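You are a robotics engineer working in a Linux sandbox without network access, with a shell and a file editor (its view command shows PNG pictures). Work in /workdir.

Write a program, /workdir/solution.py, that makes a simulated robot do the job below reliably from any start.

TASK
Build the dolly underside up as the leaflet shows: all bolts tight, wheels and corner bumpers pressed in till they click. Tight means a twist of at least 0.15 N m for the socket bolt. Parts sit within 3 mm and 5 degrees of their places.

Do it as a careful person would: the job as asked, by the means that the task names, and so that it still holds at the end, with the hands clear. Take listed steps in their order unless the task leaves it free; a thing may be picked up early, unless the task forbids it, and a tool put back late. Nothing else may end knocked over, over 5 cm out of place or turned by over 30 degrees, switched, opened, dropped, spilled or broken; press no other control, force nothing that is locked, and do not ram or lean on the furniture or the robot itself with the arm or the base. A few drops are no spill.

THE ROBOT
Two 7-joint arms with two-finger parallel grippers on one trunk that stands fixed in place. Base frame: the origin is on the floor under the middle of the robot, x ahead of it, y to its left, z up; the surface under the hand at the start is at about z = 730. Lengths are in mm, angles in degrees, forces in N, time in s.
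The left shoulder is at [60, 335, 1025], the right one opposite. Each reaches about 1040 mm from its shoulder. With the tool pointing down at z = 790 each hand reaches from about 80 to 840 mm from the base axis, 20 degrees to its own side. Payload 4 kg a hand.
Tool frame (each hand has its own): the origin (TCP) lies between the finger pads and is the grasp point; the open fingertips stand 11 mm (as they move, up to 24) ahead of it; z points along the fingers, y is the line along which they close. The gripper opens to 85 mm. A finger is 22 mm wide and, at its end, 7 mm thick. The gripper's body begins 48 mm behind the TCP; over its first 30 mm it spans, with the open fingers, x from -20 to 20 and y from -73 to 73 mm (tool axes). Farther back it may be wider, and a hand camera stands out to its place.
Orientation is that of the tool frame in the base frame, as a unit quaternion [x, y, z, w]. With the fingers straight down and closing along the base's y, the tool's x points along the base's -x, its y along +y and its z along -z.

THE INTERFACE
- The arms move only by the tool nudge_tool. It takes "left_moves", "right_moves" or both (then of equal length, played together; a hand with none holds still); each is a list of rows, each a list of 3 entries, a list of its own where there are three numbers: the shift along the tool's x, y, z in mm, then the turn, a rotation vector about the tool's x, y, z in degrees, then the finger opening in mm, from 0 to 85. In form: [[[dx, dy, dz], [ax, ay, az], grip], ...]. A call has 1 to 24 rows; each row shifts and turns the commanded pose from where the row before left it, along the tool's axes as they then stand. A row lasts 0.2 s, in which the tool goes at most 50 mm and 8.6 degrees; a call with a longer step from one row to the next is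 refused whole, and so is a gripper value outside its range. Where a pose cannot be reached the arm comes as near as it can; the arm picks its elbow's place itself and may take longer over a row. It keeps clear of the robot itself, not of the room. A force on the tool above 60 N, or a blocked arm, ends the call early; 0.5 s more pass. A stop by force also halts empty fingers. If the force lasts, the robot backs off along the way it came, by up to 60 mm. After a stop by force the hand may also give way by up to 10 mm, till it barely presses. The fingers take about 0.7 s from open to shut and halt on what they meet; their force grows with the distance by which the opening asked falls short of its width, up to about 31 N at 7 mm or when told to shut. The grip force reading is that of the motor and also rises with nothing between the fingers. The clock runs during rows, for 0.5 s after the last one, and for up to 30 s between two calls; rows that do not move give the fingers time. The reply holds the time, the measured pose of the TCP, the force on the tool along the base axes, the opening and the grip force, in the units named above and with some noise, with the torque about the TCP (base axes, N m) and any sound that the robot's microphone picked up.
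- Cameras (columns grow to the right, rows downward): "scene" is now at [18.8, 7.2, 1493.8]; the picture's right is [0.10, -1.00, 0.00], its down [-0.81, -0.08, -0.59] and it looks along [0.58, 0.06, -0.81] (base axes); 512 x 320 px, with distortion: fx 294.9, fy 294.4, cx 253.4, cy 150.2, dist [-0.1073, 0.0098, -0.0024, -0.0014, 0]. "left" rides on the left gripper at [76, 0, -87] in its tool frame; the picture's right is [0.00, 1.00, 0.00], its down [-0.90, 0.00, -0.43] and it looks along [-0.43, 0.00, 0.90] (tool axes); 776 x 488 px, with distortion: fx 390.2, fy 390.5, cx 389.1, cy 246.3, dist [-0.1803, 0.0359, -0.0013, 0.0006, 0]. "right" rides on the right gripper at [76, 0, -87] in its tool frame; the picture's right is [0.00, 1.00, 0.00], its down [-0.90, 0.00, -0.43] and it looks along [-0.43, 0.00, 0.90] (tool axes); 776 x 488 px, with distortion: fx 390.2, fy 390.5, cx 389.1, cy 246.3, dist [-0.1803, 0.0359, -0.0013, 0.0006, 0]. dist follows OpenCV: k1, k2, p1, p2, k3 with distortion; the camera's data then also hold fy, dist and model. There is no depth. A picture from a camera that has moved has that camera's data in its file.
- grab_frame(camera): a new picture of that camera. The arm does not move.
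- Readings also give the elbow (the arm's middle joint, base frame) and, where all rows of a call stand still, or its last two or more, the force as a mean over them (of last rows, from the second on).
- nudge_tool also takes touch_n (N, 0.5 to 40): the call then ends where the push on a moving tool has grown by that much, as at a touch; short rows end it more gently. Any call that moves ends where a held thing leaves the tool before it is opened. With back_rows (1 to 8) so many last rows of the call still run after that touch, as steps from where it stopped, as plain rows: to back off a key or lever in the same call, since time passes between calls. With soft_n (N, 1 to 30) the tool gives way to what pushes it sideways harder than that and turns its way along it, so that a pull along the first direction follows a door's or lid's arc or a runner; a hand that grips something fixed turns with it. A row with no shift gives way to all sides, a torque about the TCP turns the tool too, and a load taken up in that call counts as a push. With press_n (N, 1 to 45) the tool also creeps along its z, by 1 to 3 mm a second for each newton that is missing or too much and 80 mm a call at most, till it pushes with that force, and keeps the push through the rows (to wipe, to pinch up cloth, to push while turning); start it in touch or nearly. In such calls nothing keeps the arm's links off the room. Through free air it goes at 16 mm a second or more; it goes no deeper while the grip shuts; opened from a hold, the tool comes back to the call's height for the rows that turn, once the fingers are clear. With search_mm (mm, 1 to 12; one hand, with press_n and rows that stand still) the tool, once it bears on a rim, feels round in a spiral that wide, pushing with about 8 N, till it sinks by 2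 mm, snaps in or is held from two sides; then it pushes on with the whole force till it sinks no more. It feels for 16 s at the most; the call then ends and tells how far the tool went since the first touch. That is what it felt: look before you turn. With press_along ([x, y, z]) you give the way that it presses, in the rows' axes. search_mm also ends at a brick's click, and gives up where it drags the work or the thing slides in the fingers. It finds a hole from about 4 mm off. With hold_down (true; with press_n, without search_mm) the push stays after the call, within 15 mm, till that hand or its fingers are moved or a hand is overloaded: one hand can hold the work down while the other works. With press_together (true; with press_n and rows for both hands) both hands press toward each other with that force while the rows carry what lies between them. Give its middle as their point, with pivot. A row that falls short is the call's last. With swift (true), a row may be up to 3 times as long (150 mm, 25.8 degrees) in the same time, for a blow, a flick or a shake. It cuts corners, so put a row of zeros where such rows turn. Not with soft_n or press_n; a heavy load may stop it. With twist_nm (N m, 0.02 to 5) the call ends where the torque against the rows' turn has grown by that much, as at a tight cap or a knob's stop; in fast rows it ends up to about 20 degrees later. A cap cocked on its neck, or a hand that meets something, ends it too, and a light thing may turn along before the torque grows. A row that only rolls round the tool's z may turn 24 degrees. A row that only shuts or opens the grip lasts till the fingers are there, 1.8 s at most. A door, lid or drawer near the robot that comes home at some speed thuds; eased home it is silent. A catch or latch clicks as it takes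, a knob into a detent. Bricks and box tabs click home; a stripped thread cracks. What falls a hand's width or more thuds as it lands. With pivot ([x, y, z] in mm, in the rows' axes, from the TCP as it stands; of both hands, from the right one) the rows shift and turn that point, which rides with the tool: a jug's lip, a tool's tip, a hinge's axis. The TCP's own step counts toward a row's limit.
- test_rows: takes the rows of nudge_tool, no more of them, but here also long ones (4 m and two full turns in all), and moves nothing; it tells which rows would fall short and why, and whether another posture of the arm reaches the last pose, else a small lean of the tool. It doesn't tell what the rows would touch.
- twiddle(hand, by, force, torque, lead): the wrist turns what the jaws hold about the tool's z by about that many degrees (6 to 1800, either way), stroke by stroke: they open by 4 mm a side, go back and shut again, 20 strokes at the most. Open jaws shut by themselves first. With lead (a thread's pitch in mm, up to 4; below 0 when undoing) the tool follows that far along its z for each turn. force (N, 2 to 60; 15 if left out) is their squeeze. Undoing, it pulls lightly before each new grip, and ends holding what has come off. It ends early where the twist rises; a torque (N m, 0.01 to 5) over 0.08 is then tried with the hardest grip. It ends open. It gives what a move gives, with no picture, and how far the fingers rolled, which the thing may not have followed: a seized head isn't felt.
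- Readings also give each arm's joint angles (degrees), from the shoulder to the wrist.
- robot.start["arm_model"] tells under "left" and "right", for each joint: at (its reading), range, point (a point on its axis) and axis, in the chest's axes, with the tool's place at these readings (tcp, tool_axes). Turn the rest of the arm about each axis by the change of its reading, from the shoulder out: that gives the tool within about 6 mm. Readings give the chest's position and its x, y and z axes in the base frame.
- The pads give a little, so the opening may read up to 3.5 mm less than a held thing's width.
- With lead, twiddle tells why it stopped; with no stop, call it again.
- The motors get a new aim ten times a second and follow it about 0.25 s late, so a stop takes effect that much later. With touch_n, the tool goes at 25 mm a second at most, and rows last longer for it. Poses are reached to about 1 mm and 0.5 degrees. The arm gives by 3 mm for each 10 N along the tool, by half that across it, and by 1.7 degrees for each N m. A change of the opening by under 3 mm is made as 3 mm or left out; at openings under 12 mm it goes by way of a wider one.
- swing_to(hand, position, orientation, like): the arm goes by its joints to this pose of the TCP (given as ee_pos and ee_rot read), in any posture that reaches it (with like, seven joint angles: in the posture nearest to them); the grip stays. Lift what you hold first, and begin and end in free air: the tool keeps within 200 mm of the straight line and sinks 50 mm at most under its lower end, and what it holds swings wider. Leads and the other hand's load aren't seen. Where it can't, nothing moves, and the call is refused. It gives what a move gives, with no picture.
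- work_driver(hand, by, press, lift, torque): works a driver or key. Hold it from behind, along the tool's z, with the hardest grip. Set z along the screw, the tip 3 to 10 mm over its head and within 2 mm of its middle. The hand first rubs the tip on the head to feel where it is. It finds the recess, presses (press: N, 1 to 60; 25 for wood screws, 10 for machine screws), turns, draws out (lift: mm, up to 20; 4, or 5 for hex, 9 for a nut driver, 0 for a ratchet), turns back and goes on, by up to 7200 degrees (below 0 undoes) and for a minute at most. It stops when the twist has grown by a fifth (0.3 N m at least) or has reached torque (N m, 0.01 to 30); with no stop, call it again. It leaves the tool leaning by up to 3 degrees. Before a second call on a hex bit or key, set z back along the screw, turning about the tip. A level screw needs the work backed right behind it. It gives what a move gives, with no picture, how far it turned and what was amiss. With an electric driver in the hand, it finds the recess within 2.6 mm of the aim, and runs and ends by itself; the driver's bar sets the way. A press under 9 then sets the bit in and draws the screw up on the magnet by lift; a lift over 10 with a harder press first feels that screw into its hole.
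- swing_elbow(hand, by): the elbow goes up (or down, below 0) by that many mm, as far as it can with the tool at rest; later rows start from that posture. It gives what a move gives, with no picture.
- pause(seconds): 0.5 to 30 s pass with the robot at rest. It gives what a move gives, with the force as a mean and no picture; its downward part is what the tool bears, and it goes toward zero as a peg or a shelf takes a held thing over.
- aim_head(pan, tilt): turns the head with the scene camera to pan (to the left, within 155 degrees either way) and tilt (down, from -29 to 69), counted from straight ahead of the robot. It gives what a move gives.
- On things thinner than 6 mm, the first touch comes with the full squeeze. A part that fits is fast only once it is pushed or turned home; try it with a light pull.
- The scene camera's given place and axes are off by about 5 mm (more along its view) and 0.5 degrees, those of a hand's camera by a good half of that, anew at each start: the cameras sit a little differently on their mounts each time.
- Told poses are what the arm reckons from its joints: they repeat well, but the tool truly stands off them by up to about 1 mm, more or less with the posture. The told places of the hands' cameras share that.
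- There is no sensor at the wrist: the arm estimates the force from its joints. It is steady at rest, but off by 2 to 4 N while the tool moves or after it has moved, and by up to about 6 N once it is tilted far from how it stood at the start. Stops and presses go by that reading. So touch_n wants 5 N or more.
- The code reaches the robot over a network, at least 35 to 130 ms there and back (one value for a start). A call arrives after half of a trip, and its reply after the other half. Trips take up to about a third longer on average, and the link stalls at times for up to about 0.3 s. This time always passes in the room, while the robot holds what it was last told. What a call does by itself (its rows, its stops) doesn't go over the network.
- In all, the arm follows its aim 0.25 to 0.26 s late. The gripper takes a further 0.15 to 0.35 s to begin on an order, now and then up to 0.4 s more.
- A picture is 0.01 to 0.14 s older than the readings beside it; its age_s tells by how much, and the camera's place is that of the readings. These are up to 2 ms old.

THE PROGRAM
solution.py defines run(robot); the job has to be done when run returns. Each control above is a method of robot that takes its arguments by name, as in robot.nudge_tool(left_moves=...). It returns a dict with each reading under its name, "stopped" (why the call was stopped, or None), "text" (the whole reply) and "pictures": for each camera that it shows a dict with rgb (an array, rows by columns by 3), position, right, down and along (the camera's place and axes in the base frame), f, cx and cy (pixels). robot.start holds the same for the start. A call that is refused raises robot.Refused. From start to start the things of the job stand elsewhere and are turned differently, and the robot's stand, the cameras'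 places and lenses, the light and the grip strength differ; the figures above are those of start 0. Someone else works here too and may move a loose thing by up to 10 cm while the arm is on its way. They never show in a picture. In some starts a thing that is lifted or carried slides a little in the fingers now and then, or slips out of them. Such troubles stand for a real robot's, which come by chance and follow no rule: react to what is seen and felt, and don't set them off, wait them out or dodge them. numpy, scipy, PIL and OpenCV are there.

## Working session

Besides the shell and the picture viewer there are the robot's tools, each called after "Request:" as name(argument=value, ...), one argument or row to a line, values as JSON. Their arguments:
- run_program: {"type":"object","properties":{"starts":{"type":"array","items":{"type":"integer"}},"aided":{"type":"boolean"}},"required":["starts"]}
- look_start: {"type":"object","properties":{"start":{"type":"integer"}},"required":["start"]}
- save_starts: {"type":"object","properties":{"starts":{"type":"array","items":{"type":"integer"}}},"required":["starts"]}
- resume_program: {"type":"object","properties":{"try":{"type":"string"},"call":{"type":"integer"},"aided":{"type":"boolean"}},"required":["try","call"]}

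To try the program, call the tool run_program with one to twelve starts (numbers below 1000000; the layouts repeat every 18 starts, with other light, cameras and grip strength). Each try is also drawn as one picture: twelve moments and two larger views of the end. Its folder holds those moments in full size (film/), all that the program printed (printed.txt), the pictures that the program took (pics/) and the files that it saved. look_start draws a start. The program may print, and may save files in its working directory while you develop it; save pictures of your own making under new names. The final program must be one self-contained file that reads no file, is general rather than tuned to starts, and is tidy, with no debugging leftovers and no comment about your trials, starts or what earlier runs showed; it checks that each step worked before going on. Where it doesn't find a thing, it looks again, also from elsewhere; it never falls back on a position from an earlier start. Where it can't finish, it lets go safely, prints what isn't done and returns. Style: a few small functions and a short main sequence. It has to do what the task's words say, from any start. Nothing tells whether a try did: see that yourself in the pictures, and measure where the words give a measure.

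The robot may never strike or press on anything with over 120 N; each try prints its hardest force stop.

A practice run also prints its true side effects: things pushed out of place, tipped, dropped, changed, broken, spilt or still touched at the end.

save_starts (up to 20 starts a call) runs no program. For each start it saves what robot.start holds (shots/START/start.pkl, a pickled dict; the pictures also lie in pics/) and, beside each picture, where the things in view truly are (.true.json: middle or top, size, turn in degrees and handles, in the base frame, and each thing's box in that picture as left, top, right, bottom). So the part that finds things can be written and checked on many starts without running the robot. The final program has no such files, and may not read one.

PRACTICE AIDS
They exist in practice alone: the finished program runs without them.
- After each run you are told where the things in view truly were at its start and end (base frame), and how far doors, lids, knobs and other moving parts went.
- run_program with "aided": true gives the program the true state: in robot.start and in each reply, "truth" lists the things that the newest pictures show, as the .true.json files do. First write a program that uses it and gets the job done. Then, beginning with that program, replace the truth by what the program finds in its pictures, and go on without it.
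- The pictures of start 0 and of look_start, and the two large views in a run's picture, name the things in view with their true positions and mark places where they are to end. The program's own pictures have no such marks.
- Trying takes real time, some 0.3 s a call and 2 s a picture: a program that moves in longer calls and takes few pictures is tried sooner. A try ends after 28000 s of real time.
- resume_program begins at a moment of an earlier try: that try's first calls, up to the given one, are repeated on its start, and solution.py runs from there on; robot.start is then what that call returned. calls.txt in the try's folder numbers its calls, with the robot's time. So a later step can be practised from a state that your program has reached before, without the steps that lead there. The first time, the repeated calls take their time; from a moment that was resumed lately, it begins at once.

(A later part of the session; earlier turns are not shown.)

View /workdir/view/left.png

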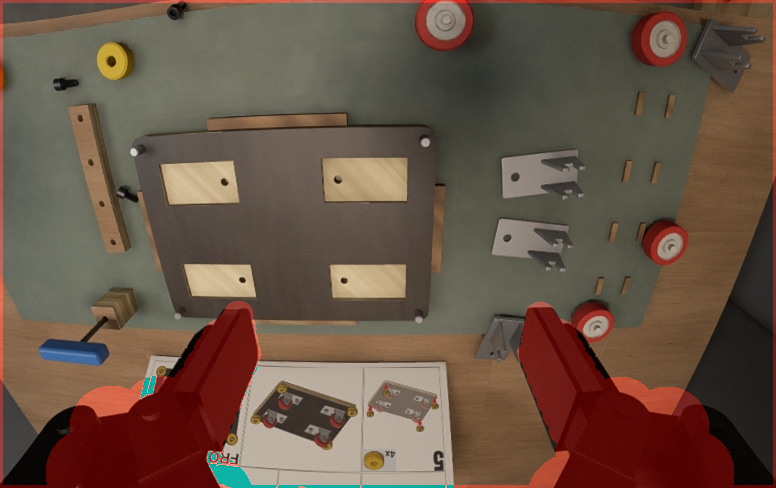

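```bash
cd /workdir; ls -la . src dev runs; cat src/a_geom.py src/b_parts.py
```

```text
.:
total 56
drwxr-xr-x  9 agent agent  4096 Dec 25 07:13 .
drwxr-xr-x 22 root  root   4096 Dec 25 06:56 ..
drwxr-xr-x  2 agent agent  4096 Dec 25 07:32 dev
drwxr-xr-x  2 agent agent  4096 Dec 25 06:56 pics
drwxr-xr-x 11 agent agent  4096 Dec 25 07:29 runs
drwxr-xr-x 20 agent agent  4096 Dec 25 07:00 shots
-rw-r--r--  1 agent agent 18464 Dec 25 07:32 solution.py
drwxr-xr-x  2 agent agent  4096 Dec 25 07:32 src
drwxr-xr-x  3 agent agent  4096 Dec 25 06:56 start0
drwxr-xr-x  2 agent agent  4096 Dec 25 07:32 view

dev:
total 84
drwxr-xr-x 2 agent agent 4096 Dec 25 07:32 .
drwxr-xr-x 9 agent agent 4096 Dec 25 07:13 ..
-rw-r--r-- 1 agent agent 2292 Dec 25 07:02 base0.py
-rw-r--r-- 1 agent agent 2692 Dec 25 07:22 base1.py
-rw-r--r-- 1 agent agent 3159 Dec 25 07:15 cal1.py
-rw-r--r-- 1 agent agent 1902 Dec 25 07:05 camu.py
-rw-r--r-- 1 agent agent  910 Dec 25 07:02 e1.py
-rw-r--r-- 1 agent agent  931 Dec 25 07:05 e2.py
-rw-r--r-- 1 agent agent 1031 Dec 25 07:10 e3.py
-rw-r--r-- 1 agent agent 1424 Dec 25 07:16 e4.py
-rw-r--r-- 1 agent agent 1855 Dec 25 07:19 e5.py
-rw-r--r-- 1 agent agent  438 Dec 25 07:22 e6.py
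-rw-r--r-- 1 agent agent 1418 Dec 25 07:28 e7.py
-rw-r--r-- 1 agent agent 2107 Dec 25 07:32 e8.py
-rw-r--r-- 1 agent agent  890 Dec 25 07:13 kin1.py
-rw-r--r-- 1 agent agent  452 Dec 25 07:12 m1.py
-rw-r--r-- 1 agent agent  919 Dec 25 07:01 sheet.py
-rw-r--r-- 1 agent agent  690 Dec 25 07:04 show.py
-rw-r--r-- 1 agent agent 1727 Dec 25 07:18 t1.py
-rw-r--r-- 1 agent agent  534 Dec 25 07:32 t2.py
-rw-r--r-- 1 agent agent 3065 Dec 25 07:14 v0.py

runs:
total 44
drwxr-xr-x 11 agent agent 4096 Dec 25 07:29 .
drwxr-xr-x  9 agent agent 4096 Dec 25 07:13 ..
drwxr-xr-x  3 agent agent 4096 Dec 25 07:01 002_start1
drwxr-xr-x  4 agent agent 4096 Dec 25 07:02 003_start0
drwxr-xr-x  4 agent agent 4096 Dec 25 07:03 004_start0
drwxr-xr-x  4 agent agent 4096 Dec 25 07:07 005_start0
drwxr-xr-x  4 agent agent 4096 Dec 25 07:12 006_start0
drwxr-xr-x  4 agent agent 4096 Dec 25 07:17 007_start0
drwxr-xr-x  4 agent agent 4096 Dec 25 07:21 008_start0
drwxr-xr-x  4 agent agent 4096 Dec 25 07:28 009_start0
drwxr-xr-x  4 agent agent 4096 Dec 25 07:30 010_start0

src:
total 32
drwxr-xr-x 2 agent agent 4096 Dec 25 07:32 .
drwxr-xr-x 9 agent agent 4096 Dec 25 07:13 ..
-rw-r--r-- 1 agent agent 5291 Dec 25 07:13 a_geom.py
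-rw-r--r-- 1 agent agent 3118 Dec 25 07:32 b_parts.py
-rw-r--r-- 1 agent agent 2999 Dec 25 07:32 c_view.py
-rw-r--r-- 1 agent agent 4949 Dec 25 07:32 d_arm.py
"""Builds the dolly as its leaflet shows: forks, bolts, wheels, then corner bumpers.

Lengths are in mm and angles in degrees. A pose is a 4x4 matrix, in the base frame unless told otherwise.
"""
import itertools

import cv2
import numpy as np
from scipy.optimize import least_squares
from scipy.spatial import ConvexHull
from scipy.spatial.transform import Rotation

X, Y, Z = np.eye(3)


class Trouble(Exception):
    """A step has not worked; the caller may look again and retry."""


# ---------------------------------------------------------------- geometry

def unit(v):
    return v / np.maximum(np.linalg.norm(v, axis=-1, keepdims=True), 1e-9)


def length(v):
    return np.linalg.norm(v, axis=-1)


def angle(a, b):
    return np.degrees(np.arccos(np.clip(unit(a) @ unit(b), -1, 1)))


def shift(*by):
    pose = np.eye(4)
    pose[:3, 3] = np.ravel(by)
    return pose


def turn(vector):
    pose = np.eye(4)
    pose[:3, :3] = cv2.Rodrigues(np.radians(np.array(vector, float)))[0]
    return pose


def turn_of(pose):
    return Rotation.from_matrix(pose[..., :3, :3]).as_rotvec(degrees=True)


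def frame(origin, z, y=None):
    """The pose at origin with the given z axis and a y axis as near to y as can be."""
    z = unit(np.array(z, float))
    x = unit(np.cross(np.eye(3)[np.argmin(abs(z))] if y is None else y, z))
    pose = shift(origin)
    pose[:3, :3] = np.c_[x, np.cross(z, x), z]
    return pose


def inverse(pose):
    return np.linalg.inv(pose)


def carry(pose, points):
    return np.asarray(points, float) @ np.swapaxes(pose[..., :3, :3], -1, -2) + (
        pose[:3, 3] if pose.ndim == 2 else pose[..., None, :3, 3])


def nudged(pose, step):
    """The pose shifted by step[:3] and turned about its own origin by step[3:]."""
    out = turn(step[3:]) @ pose
    out[:3, 3] = pose[:3, 3] + step[:3]
    return out


def step_between(a, b):
    return np.r_[b[:3, 3] - a[:3, 3], turn_of(b @ inverse(a))]


def ring(radius, z, centre=(0, 0), corners=32):
    a = np.arange(corners) * 2 * np.pi / corners
    return np.c_[centre[0] + radius * np.cos(a), centre[1] + radius * np.sin(a), np.full(corners, z)]


def box(x, y, z):
    return np.array(list(itertools.product(x, y, z)), float)


def lathe(*profile, centre=(0, 0)):
    return np.vstack([ring(radius, z, centre) for radius, z in profile])


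def slab(half_x, half_y, radius, z):
    corners = box((radius - half_x, half_x - radius), (radius - half_y, half_y - radius), z)
    return (corners[:, None] + ring(radius, 0, corners=12)).reshape(-1, 3)


def rim(points, facing):
    """Edge rows (start, end, two face normals) for the rim of a recess; points run anticlockwise."""
    ends = np.roll(points, -1, 0)
    up = np.tile(facing, (len(points), 1))
    return np.stack([points, ends, up, unit(np.cross(Z, ends - points))], 1)


class Shape:
    """A rigid body made of convex pieces, with the edges that a camera can see of it."""

    def __init__(self, *pieces, rims=()):
        self.corners = np.vstack(pieces)
        self.pieces, self.planes, edges = pieces, [], list(rims)
        for points in pieces:
            hull = ConvexHull(points)
            self.planes.append(np.unique(hull.equations.round(4), axis=0))
            normals = hull.equations[:, :3]
            edges.append([[*points[np.delete(hull.simplices[i], k)], normals[i], normals[j]]
                          for i, row in enumerate(hull.neighbors) for k, j in enumerate(row)
                          if i < j and normals[i] @ normals[j] < 0.9999])
        self.edges = np.concatenate(edges)
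        self.middle = (self.corners.min(0) + self.corners.max(0)) / 2
        self.radius = length(self.corners - self.middle).max()

    def distance(self, points):
        """How far points lie outside the body at least; below zero inside it."""
        return np.min([(points @ p[:, :3].T + p[:, 3]).max(-1) for p in self.planes], 0)

    def hides(self, points, eye, grown=-0.15):
        """Which points the body, grown by so much, hides from an eye."""
        hidden = np.zeros(len(points), bool)
        for planes in self.planes:
            near = points @ planes[:, :3].T + planes[:, 3] - grown
            rate = planes[:, :3] @ eye + planes[:, 3] - grown - near
            cut = -near / np.where(abs(rate) < 1e-9, 1e-9, rate)
            enter = np.where(rate < 0, cut, 0).max(1).clip(0)
            hidden |= enter < np.where(rate >= 0, cut, 1).min(1)
        return hidden

    def outline(self, eye, spacing, creases=True):
        """Points and tangents along the edges seen from an eye in the body's own frame."""
        start, end, first, second = np.moveaxis(self.edges, 1, 0)
        front = [np.sum(normal * (eye - start), 1) > 0 for normal in (first, second)]
        sharp = np.sum(first * second, 1) < (0.5 if creases else -2)
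        seen = (front[0] != front[1]) | (front[0] & sharp)
        start, along = start[seen], (end - start)[seen]
        total = np.r_[0, np.cumsum(length(along))]
        marks = np.arange(spacing / 2, total[-1], spacing)
        index = np.searchsorted(total, marks) - 1
        tangents = unit(along[index])
        points = start[index] + tangents * (marks - total[index])[:, None]
        free = ~self.hides(points, eye)
        return points[free], tangents[free]


# ---------------------------------------------------------------- what the kit and the hand look like

CORNERS = [(1, -1), (1, 1), (-1, -1), (-1, 1)]
POCKET, PIN, POCKET_DEPTH, PIN_HEIGHT = np.array([58, 86]), np.array([98, 143]), 5, 15
DECK_THICK, MAT_THICK = 18, 12
PLATE, FORK_HOLE, FORK_EARS, EAR_TOP, AXLE_SEAT = 5, 27, -20, 44, 35
HEAD, SHANK = 8, 16


def fork_shape():
    """Origin under the plate's middle, x toward the bolt hole, z up along the ears."""
    pieces = [slab(41, 22, 3, (0, PLATE))]
    for y in ((12, 15.6), (-12, -15.6)):
        pieces.append(np.vstack([box((-38, -2), y, [PLATE]), box((-33, -7), y, [31])]))
        for s in (1, -1):
            pieces.append(np.vstack([box(FORK_EARS + s * np.array([4, 13]), y, [31]),
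                                     box(FORK_EARS + s * np.array([4.5, 10.5]), y, [EAR_TOP])]))
    return Shape(*pieces, rims=[rim(ring(4.7, PLATE, (FORK_HOLE, 0)), Z)])


def deck_shape():
    """Origin in the middle of the upper face, y along its length."""
    rims, pins = [], []
    for corner in CORNERS:
        x, y = POCKET * corner
        rims.append(rim(np.array([[x + 22.8 * a, y + 41.8 * b, 0] for a, b in ((1, 1), (-1, 1), (-1, -1), (1, -1))]), Z))
        hole = rim(ring(4, -POCKET_DEPTH, (x, y - FORK_HOLE * corner[1])), Z)
        hole[:, 3] = -Z
        rims.append(hole)
        pins.append(lathe((5, 0), (5, PIN_HEIGHT - 1), (4, PIN_HEIGHT), centre=PIN * corner))
    return Shape(slab(110, 155, 12, (-DECK_THICK, 0)), *pins, rims=rims)


def round_rims(radius, height):
    return [rim(ring(radius, s * height), s * Z) for s in (1, -1)]


FORK = fork_shape()
BOLT = Shape(lathe((6.5, 0), (6.5, HEAD - 0.6), (5.9, HEAD)), lathe((3.9, 0), (3.9, 0.8 - SHANK), (3.1, -SHANK)))
WHEEL = Shape(lathe((23.5, -10), (25, -8.5), (25, 8.5), (23.5, 10)), lathe((4, -17), (4, 17)), rims=round_rims(17, 10))
BUMPER = Shape(lathe((16.5, -8), (18, -6.5), (18, 6.5), (16.5, 8)), rims=round_rims(5, 8))


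def fingertip(opening):
    """How far the fingertips stand ahead of the TCP."""
    return 57.2 * np.sqrt(1 - ((opening / 2 - 5) / 57.2) ** 2) - 32.9


def chain(start, end, radius, count):
    return np.c_[np.linspace(start, end, count), np.full(count, radius)]


def hand_balls(opening):
    """Balls (x, y, z, radius) that fill the fingers, gripper, cameras and wrist, in the tool frame."""
    y, tip = opening / 2, fingertip(opening)
    knuckle = (52 + opening / 25, -64 - opening / 4)
    side = [chain((x, y + 3.5, tip - 3.5), (x, y + 3.5, tip - 34), 3.5, 7) for x in (-7.5, -2.5, 2.5, 7.5)]
    side += [chain((x, y + 8, tip - 9), (x, y + 8, tip - 36), 5, 5) for x in (-3, 3)]
    for x in (-7, 7):
        side += [chain((x, y + 20, tip - 48), (x, *knuckle), 10, 5),
                 chain((1.5 * x, y + 7, tip - 46), (1.5 * x, 15, -72), 9, 5)]
    side += [chain((0, 22, -68), (0, 24, -90), 21, 2), chain((35, 30, -150), (52, 30, -150), 18, 2)]
    side = np.vstack(side)
    return np.vstack([side, side * (1, -1, 1, 1), [(0, 0, -68, 21), (52, 0, -150, 18), (80, 0, -95, 23)],
                      chain((0, 0, -118), (0, 0, -330), 43, 7)])
```

```bash
cd /workdir; cat src/c_view.py src/d_arm.py dev/e8.py
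```

```text
# ---------------------------------------------------------------- pictures

OPPONENT = np.array([[1 / 3, 1 / 3, 1 / 3], [-0.8, 1.6, -0.8], [0.8, 0, -0.8]], np.float32)


def sample(image, pixels):
    pixels = pixels.astype(np.float32)
    return cv2.remap(image, pixels[..., 0], pixels[..., 1], cv2.INTER_CUBIC, borderMode=cv2.BORDER_REPLICATE)


class View:
    """A picture with its camera's pose and, from a hand camera, the hand that stands in the way."""

    def __init__(self, picture, arm=None):
        self.rgb = picture['rgb']
        self.told = self.pose = frame(picture['position'], picture['along'], picture['down'])
        self.matrix = np.array([[picture['f'], 0, picture['cx']], [0, picture['fy'], picture['cy']], [0, 0, 1]])
        self.dist = np.array(picture['dist'], float)
        colours = self.rgb.astype(np.float32) @ OPPONENT.T
        self.colours = np.dstack([cv2.GaussianBlur(colours[..., 0], (0, 0), 0.6),
                                  cv2.GaussianBlur(colours[..., 1:], (0, 0), 1.0)])
        self.free = np.zeros(self.rgb.shape[:2], np.uint8)
        self.free[3:-3, 3:-3] = 1
        if arm:
            self.pose = self.told @ arm.lens_error
            self.tool = self.told @ inverse(arm.lens)
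            self.opening = arm.opening
            for *centre, radius in hand_balls(arm.opening):
                centre = carry(self.tool, centre)
                if (centre - self.eye) @ self.pose[:3, 2] > 50:
                    spot = self.pixels(centre).astype(int).tolist()
                    cv2.circle(self.free, spot, int((radius + 1.2) / self.grain(centre)) + 1, 0, -1)

    @property
    def eye(self):
        return self.pose[:3, 3]

    def grain(self, point):
        """The size of a pixel at that point."""
        return length(point - self.eye) / self.matrix[0, 0]

    def pixels(self, points):
        local = (points - self.eye) @ self.pose[:3, :3]
        x, y = (local[..., i] / np.maximum(local[..., 2], 1) for i in (0, 1))
        square = np.minimum(x * x + y * y, 3)
        k1, k2, p1, p2, k3 = self.dist
        bend = 1 + square * (k1 + square * (k2 + square * k3))
        bent = np.stack([x * bend + 2 * p1 * x * y + p2 * (square + 2 * x * x),
                         y * bend + 2 * p2 * x * y + p1 * (square + 2 * y * y)], -1)
        return bent * np.diag(self.matrix)[:2] + self.matrix[:2, 2]

    def on_level(self, pixels, height):
        flat = cv2.undistortPointsIter(np.array(pixels, float).reshape(-1, 1, 2), self.matrix, self.dist,
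                                       None, None, (cv2.TERM_CRITERIA_COUNT, 20, 0))[:, 0]
        rays = np.c_[flat, np.ones(len(flat))] @ self.pose[:3, :3].T
        points = self.eye + rays * (height - self.eye[2]) / np.minimum(rays[:, 2:], -0.05)
        return points.reshape(np.shape(pixels)[:-1] + (3,))

    def shows(self, pixels):
        u, v = np.moveaxis(np.clip(pixels, 0, np.array(self.free.shape[::-1]) - 1).astype(int), -1, 0)
        return self.free[v, u] > 0


# ---------------------------------------------------------------- arms

DOWN = turn(180 * Y)
SWIVELS = np.arange(-30, 81, 2.5)


def spin(axis, angles):
    return Rotation.from_rotvec(np.reshape(angles, (-1, 1)) * axis).as_matrix().reshape(np.shape(angles) + (3, 3))


def wrap(degrees):
    return (degrees + 180) % 360 - 180


def glide(start, end, extra_turn=0, pivot=(0, 0, 0)):
    """Poses from start to end: the pivot goes straight while the tool leans over and rolls evenly."""
    axis = np.cross(start[:3, 2], end[:3, 2])
    lean = unit(axis) * angle(start[:3, 2], end[:3, 2])
    roll = turn_of(inverse(turn(lean) @ start) @ end)[2] + extra_turn
    first, last = carry(start, pivot), carry(end, pivot)
    poses = []
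    for share in np.linspace(0, 1, 2 + int(max(length(last - first) / 40, length(lean) / 12, abs(roll) / 15)))[1:]:
        pose = turn(lean * share) @ start @ turn(Z * roll * share)
        pose[:3, 3] = first + (last - first) * share - pose[:3, :3] @ pivot
        poses.append(pose)
    return poses


class Arm:
    """One arm with its gripper and camera."""

    def __init__(self, robot, side):
        self.robot, self.side, self.sign = robot, side, 1 if side == 'left' else -1
        model = robot.start['arm_model'][side]
        joints = np.array(model['point'] + [model['tcp']]) + robot.start['chest position']
        self.shoulder, self.links = joints[1], length(np.diff(joints[1::2], axis=0))
        self.limits = np.array(model['range'])
        self.note(robot.start)
        self.aim, self.grip = self.pose, min(self.opening, 85)
        self.lens = inverse(self.pose) @ View(robot.start['pictures'][side]).told
        self.lens_error = np.eye(4)

    def note(self, reply):
        self.pose = shift(reply[self.side + '_ee_pos'])
        self.pose[:3, :3] = Rotation.from_quat(reply[self.side + '_ee_rot']).as_matrix()
        self.opening = reply[self.side + '_grip_width']
        self.force = np.array(reply[self.side + '_wrist_force'])
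        self.joints = np.array(reply[self.side + '_joint angles'])
        return reply

    def look(self):
        return View(self.robot.grab_frame(camera=self.side)['pictures'][self.side], self)

    def postures(self, poses, swivels=SWIVELS):
        """Joint angles that reach each pose, for every swivel of the elbow and both bends of the wrist."""
        upper, fore, hand = self.links
        poses = np.asarray(poses)[..., None, :, :]
        wrist = poses[..., :3, 3] - hand * poses[..., :3, 2] - self.shoulder
        span = length(wrist)[..., None].clip(upper - fore + 1, upper + fore - 0.01)
        ahead = unit(wrist)
        left = unit(np.cross(Z, ahead))
        swivel = np.radians(swivels)[:, None]
        along = (upper ** 2 - fore ** 2 + span ** 2) / (2 * span)
        elbow = along * ahead + np.sqrt(upper ** 2 - along ** 2) * (
            np.cos(swivel) * np.cross(ahead, left) + np.sin(swivel) * self.sign * left)
        link, angles = np.eye(3), []
        for direction in (elbow, ahead * span - elbow, poses[..., :3, 2]):
            local = np.einsum('...ji,...j->...i', link, unit(direction))
            angles += [np.arctan2(local[..., 1], local[..., 0]), np.arccos(local[..., 2].clip(-1, 1))]
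            link = link @ spin(Z, angles[-2]) @ spin(Y, angles[-1])
        local = np.einsum('...ji,...j->...i', link, -poses[..., :3, 0])
        joints = np.degrees(np.stack(angles + [np.arctan2(local[..., 1], local[..., 0])], -1))
        joints = joints * (-self.sign, 1, self.sign, 1, self.sign, 1, self.sign)
        return wrap(np.concatenate([joints, joints * (1, 1, 1, 1, 1, -1, 1) + (0, 0, 0, 0, 180, 0, 180)], -2))

    def leeway(self, joints):
        """How many degrees a posture keeps from the joints' ends and from a straight elbow."""
        gaps = np.minimum(joints - self.limits[:, 0], self.limits[:, 1] - joints) * (1, 1, 1, 1.5, 1, 1.5, 0.7)
        return np.minimum(gaps.min(-1), joints[..., 3] - 10)

    def rows(self, poses, start, stride=45):
        rows = []
        for pose in poses:
            step = inverse(start) @ pose
            count = int(np.ceil(max(length(step[:3, 3]) / stride, length(turn_of(step)) / 8.4, 1e-6)))
            part = turn_of(step) / count
            rows += [[(turn(-i * part)[:3, :3] @ step[:3, 3] / count).tolist(), part.tolist(), float(self.grip)]
                     for i in range(count)]
            start = pose
        return rows

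    def nudge(self, rows, **options):
        return self.note(self.robot.nudge_tool(**{self.side + '_moves': rows}, **options))

    def follow(self, poses, stride=45):
        rows = self.rows(poses, self.aim, stride)
        for first in range(0, len(rows), 24):
            reply = self.nudge(rows[first:first + 24])
            if reply['stopped']:
                self.aim = self.pose
                raise Trouble(reply['stopped'])
        self.aim = nudged(poses[-1], step_between(poses[-1], self.pose) / 2)


import pickle
def match_deck(view,centre,reach,grain):
    ticks=np.arange(-reach-200,reach+200,grain)
    grid=np.stack([*np.meshgrid(centre[0]+ticks,centre[1]+ticks,indexing='ij'),np.full((len(ticks),)*2,centre[2])],-1)
    flat=cv2.remap(np.log(view.colours[...,0]+15),view.pixels(grid).astype(np.float32),None,cv2.INTER_LINEAR,borderMode=cv2.BORDER_REPLICATE)
    local=np.stack(np.meshgrid(*[np.arange(-200,200.1,grain)]*2,indexing='ij'),-1); best=(-1,)
    for yaw in range(-90,90,3):
        p=abs(local@turn(Z*yaw)[:2,:2]); pocket=(abs(p-POCKET)<(22,41)).all(-1); face=(p<(106,150)).all(-1)
        t=(pocket-pocket.sum()/face.sum())*face
        s=cv2.matchTemplate(flat,t.astype(np.float32),cv2.TM_CCORR)/(t*t).sum(); i,j=np.unravel_index(s.argmax(),s.shape)
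        if s[i,j]>best[0]: best=(s[i,j],shift(grid[i,j]+(200,200,0))@turn(Z*yaw))
    return best
def run(robot):
    arms=[Arm(robot,s) for s in ('left','right')]; out={'start':robot.start,'views':[]}
    def shot(a,tag):
        p=robot.grab_frame(camera=a.side)['pictures'][a.side]; out['views'].append((tag,a.side,p,a.opening,a.pose,a.joints))
        q=a.postures(a.pose); k=abs(q-a.joints).sum(1).argmin(); print(tag,a.side,a.joints,np.round(q[k]-a.joints),SWIVELS[k%len(SWIVELS)],np.round(step_between(a.aim,a.pose)*2,1))
    def go(a,T): a.follow(glide(a.aim,T)); a.note(robot.pause(seconds=.5))
    for a in arms: go(a,shift(400,a.sign*480,1030)@DOWN)
    out['scene']=robot.grab_frame(camera='scene')['pictures']['scene']
    s,D=match_deck(View(out['scene']),(600,0,760),300,4); print(s,D[:3,3],turn_of(D))
    c=D[:3,3]*(1,1,0)
    for a in arms:
        for i,(x,y,z,yaw,lean) in enumerate([(-170,340,1030,0,0),(-30,340,1030,0,-12),(-150,40,1000,0,0),(-50,0,900,0,-20),(0,-40,930,90,10),(-10,0,950,165,0)]):
            go(a,shift(c+(x,y*a.sign,z))@turn(Z*yaw*a.sign)@DOWN@turn(Y*lean)); shot(a,i)
        a.follow(glide(a.aim,shift(c+(-100,200*a.sign,1000))@turn(Z*80*a.sign)@DOWN)+glide(shift(c+(-100,200*a.sign,1000))@turn(Z*80*a.sign)@DOWN,shift(400,a.sign*480,1030)@DOWN))
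    pickle.dump(out,open('survey.pkl','wb'))
```

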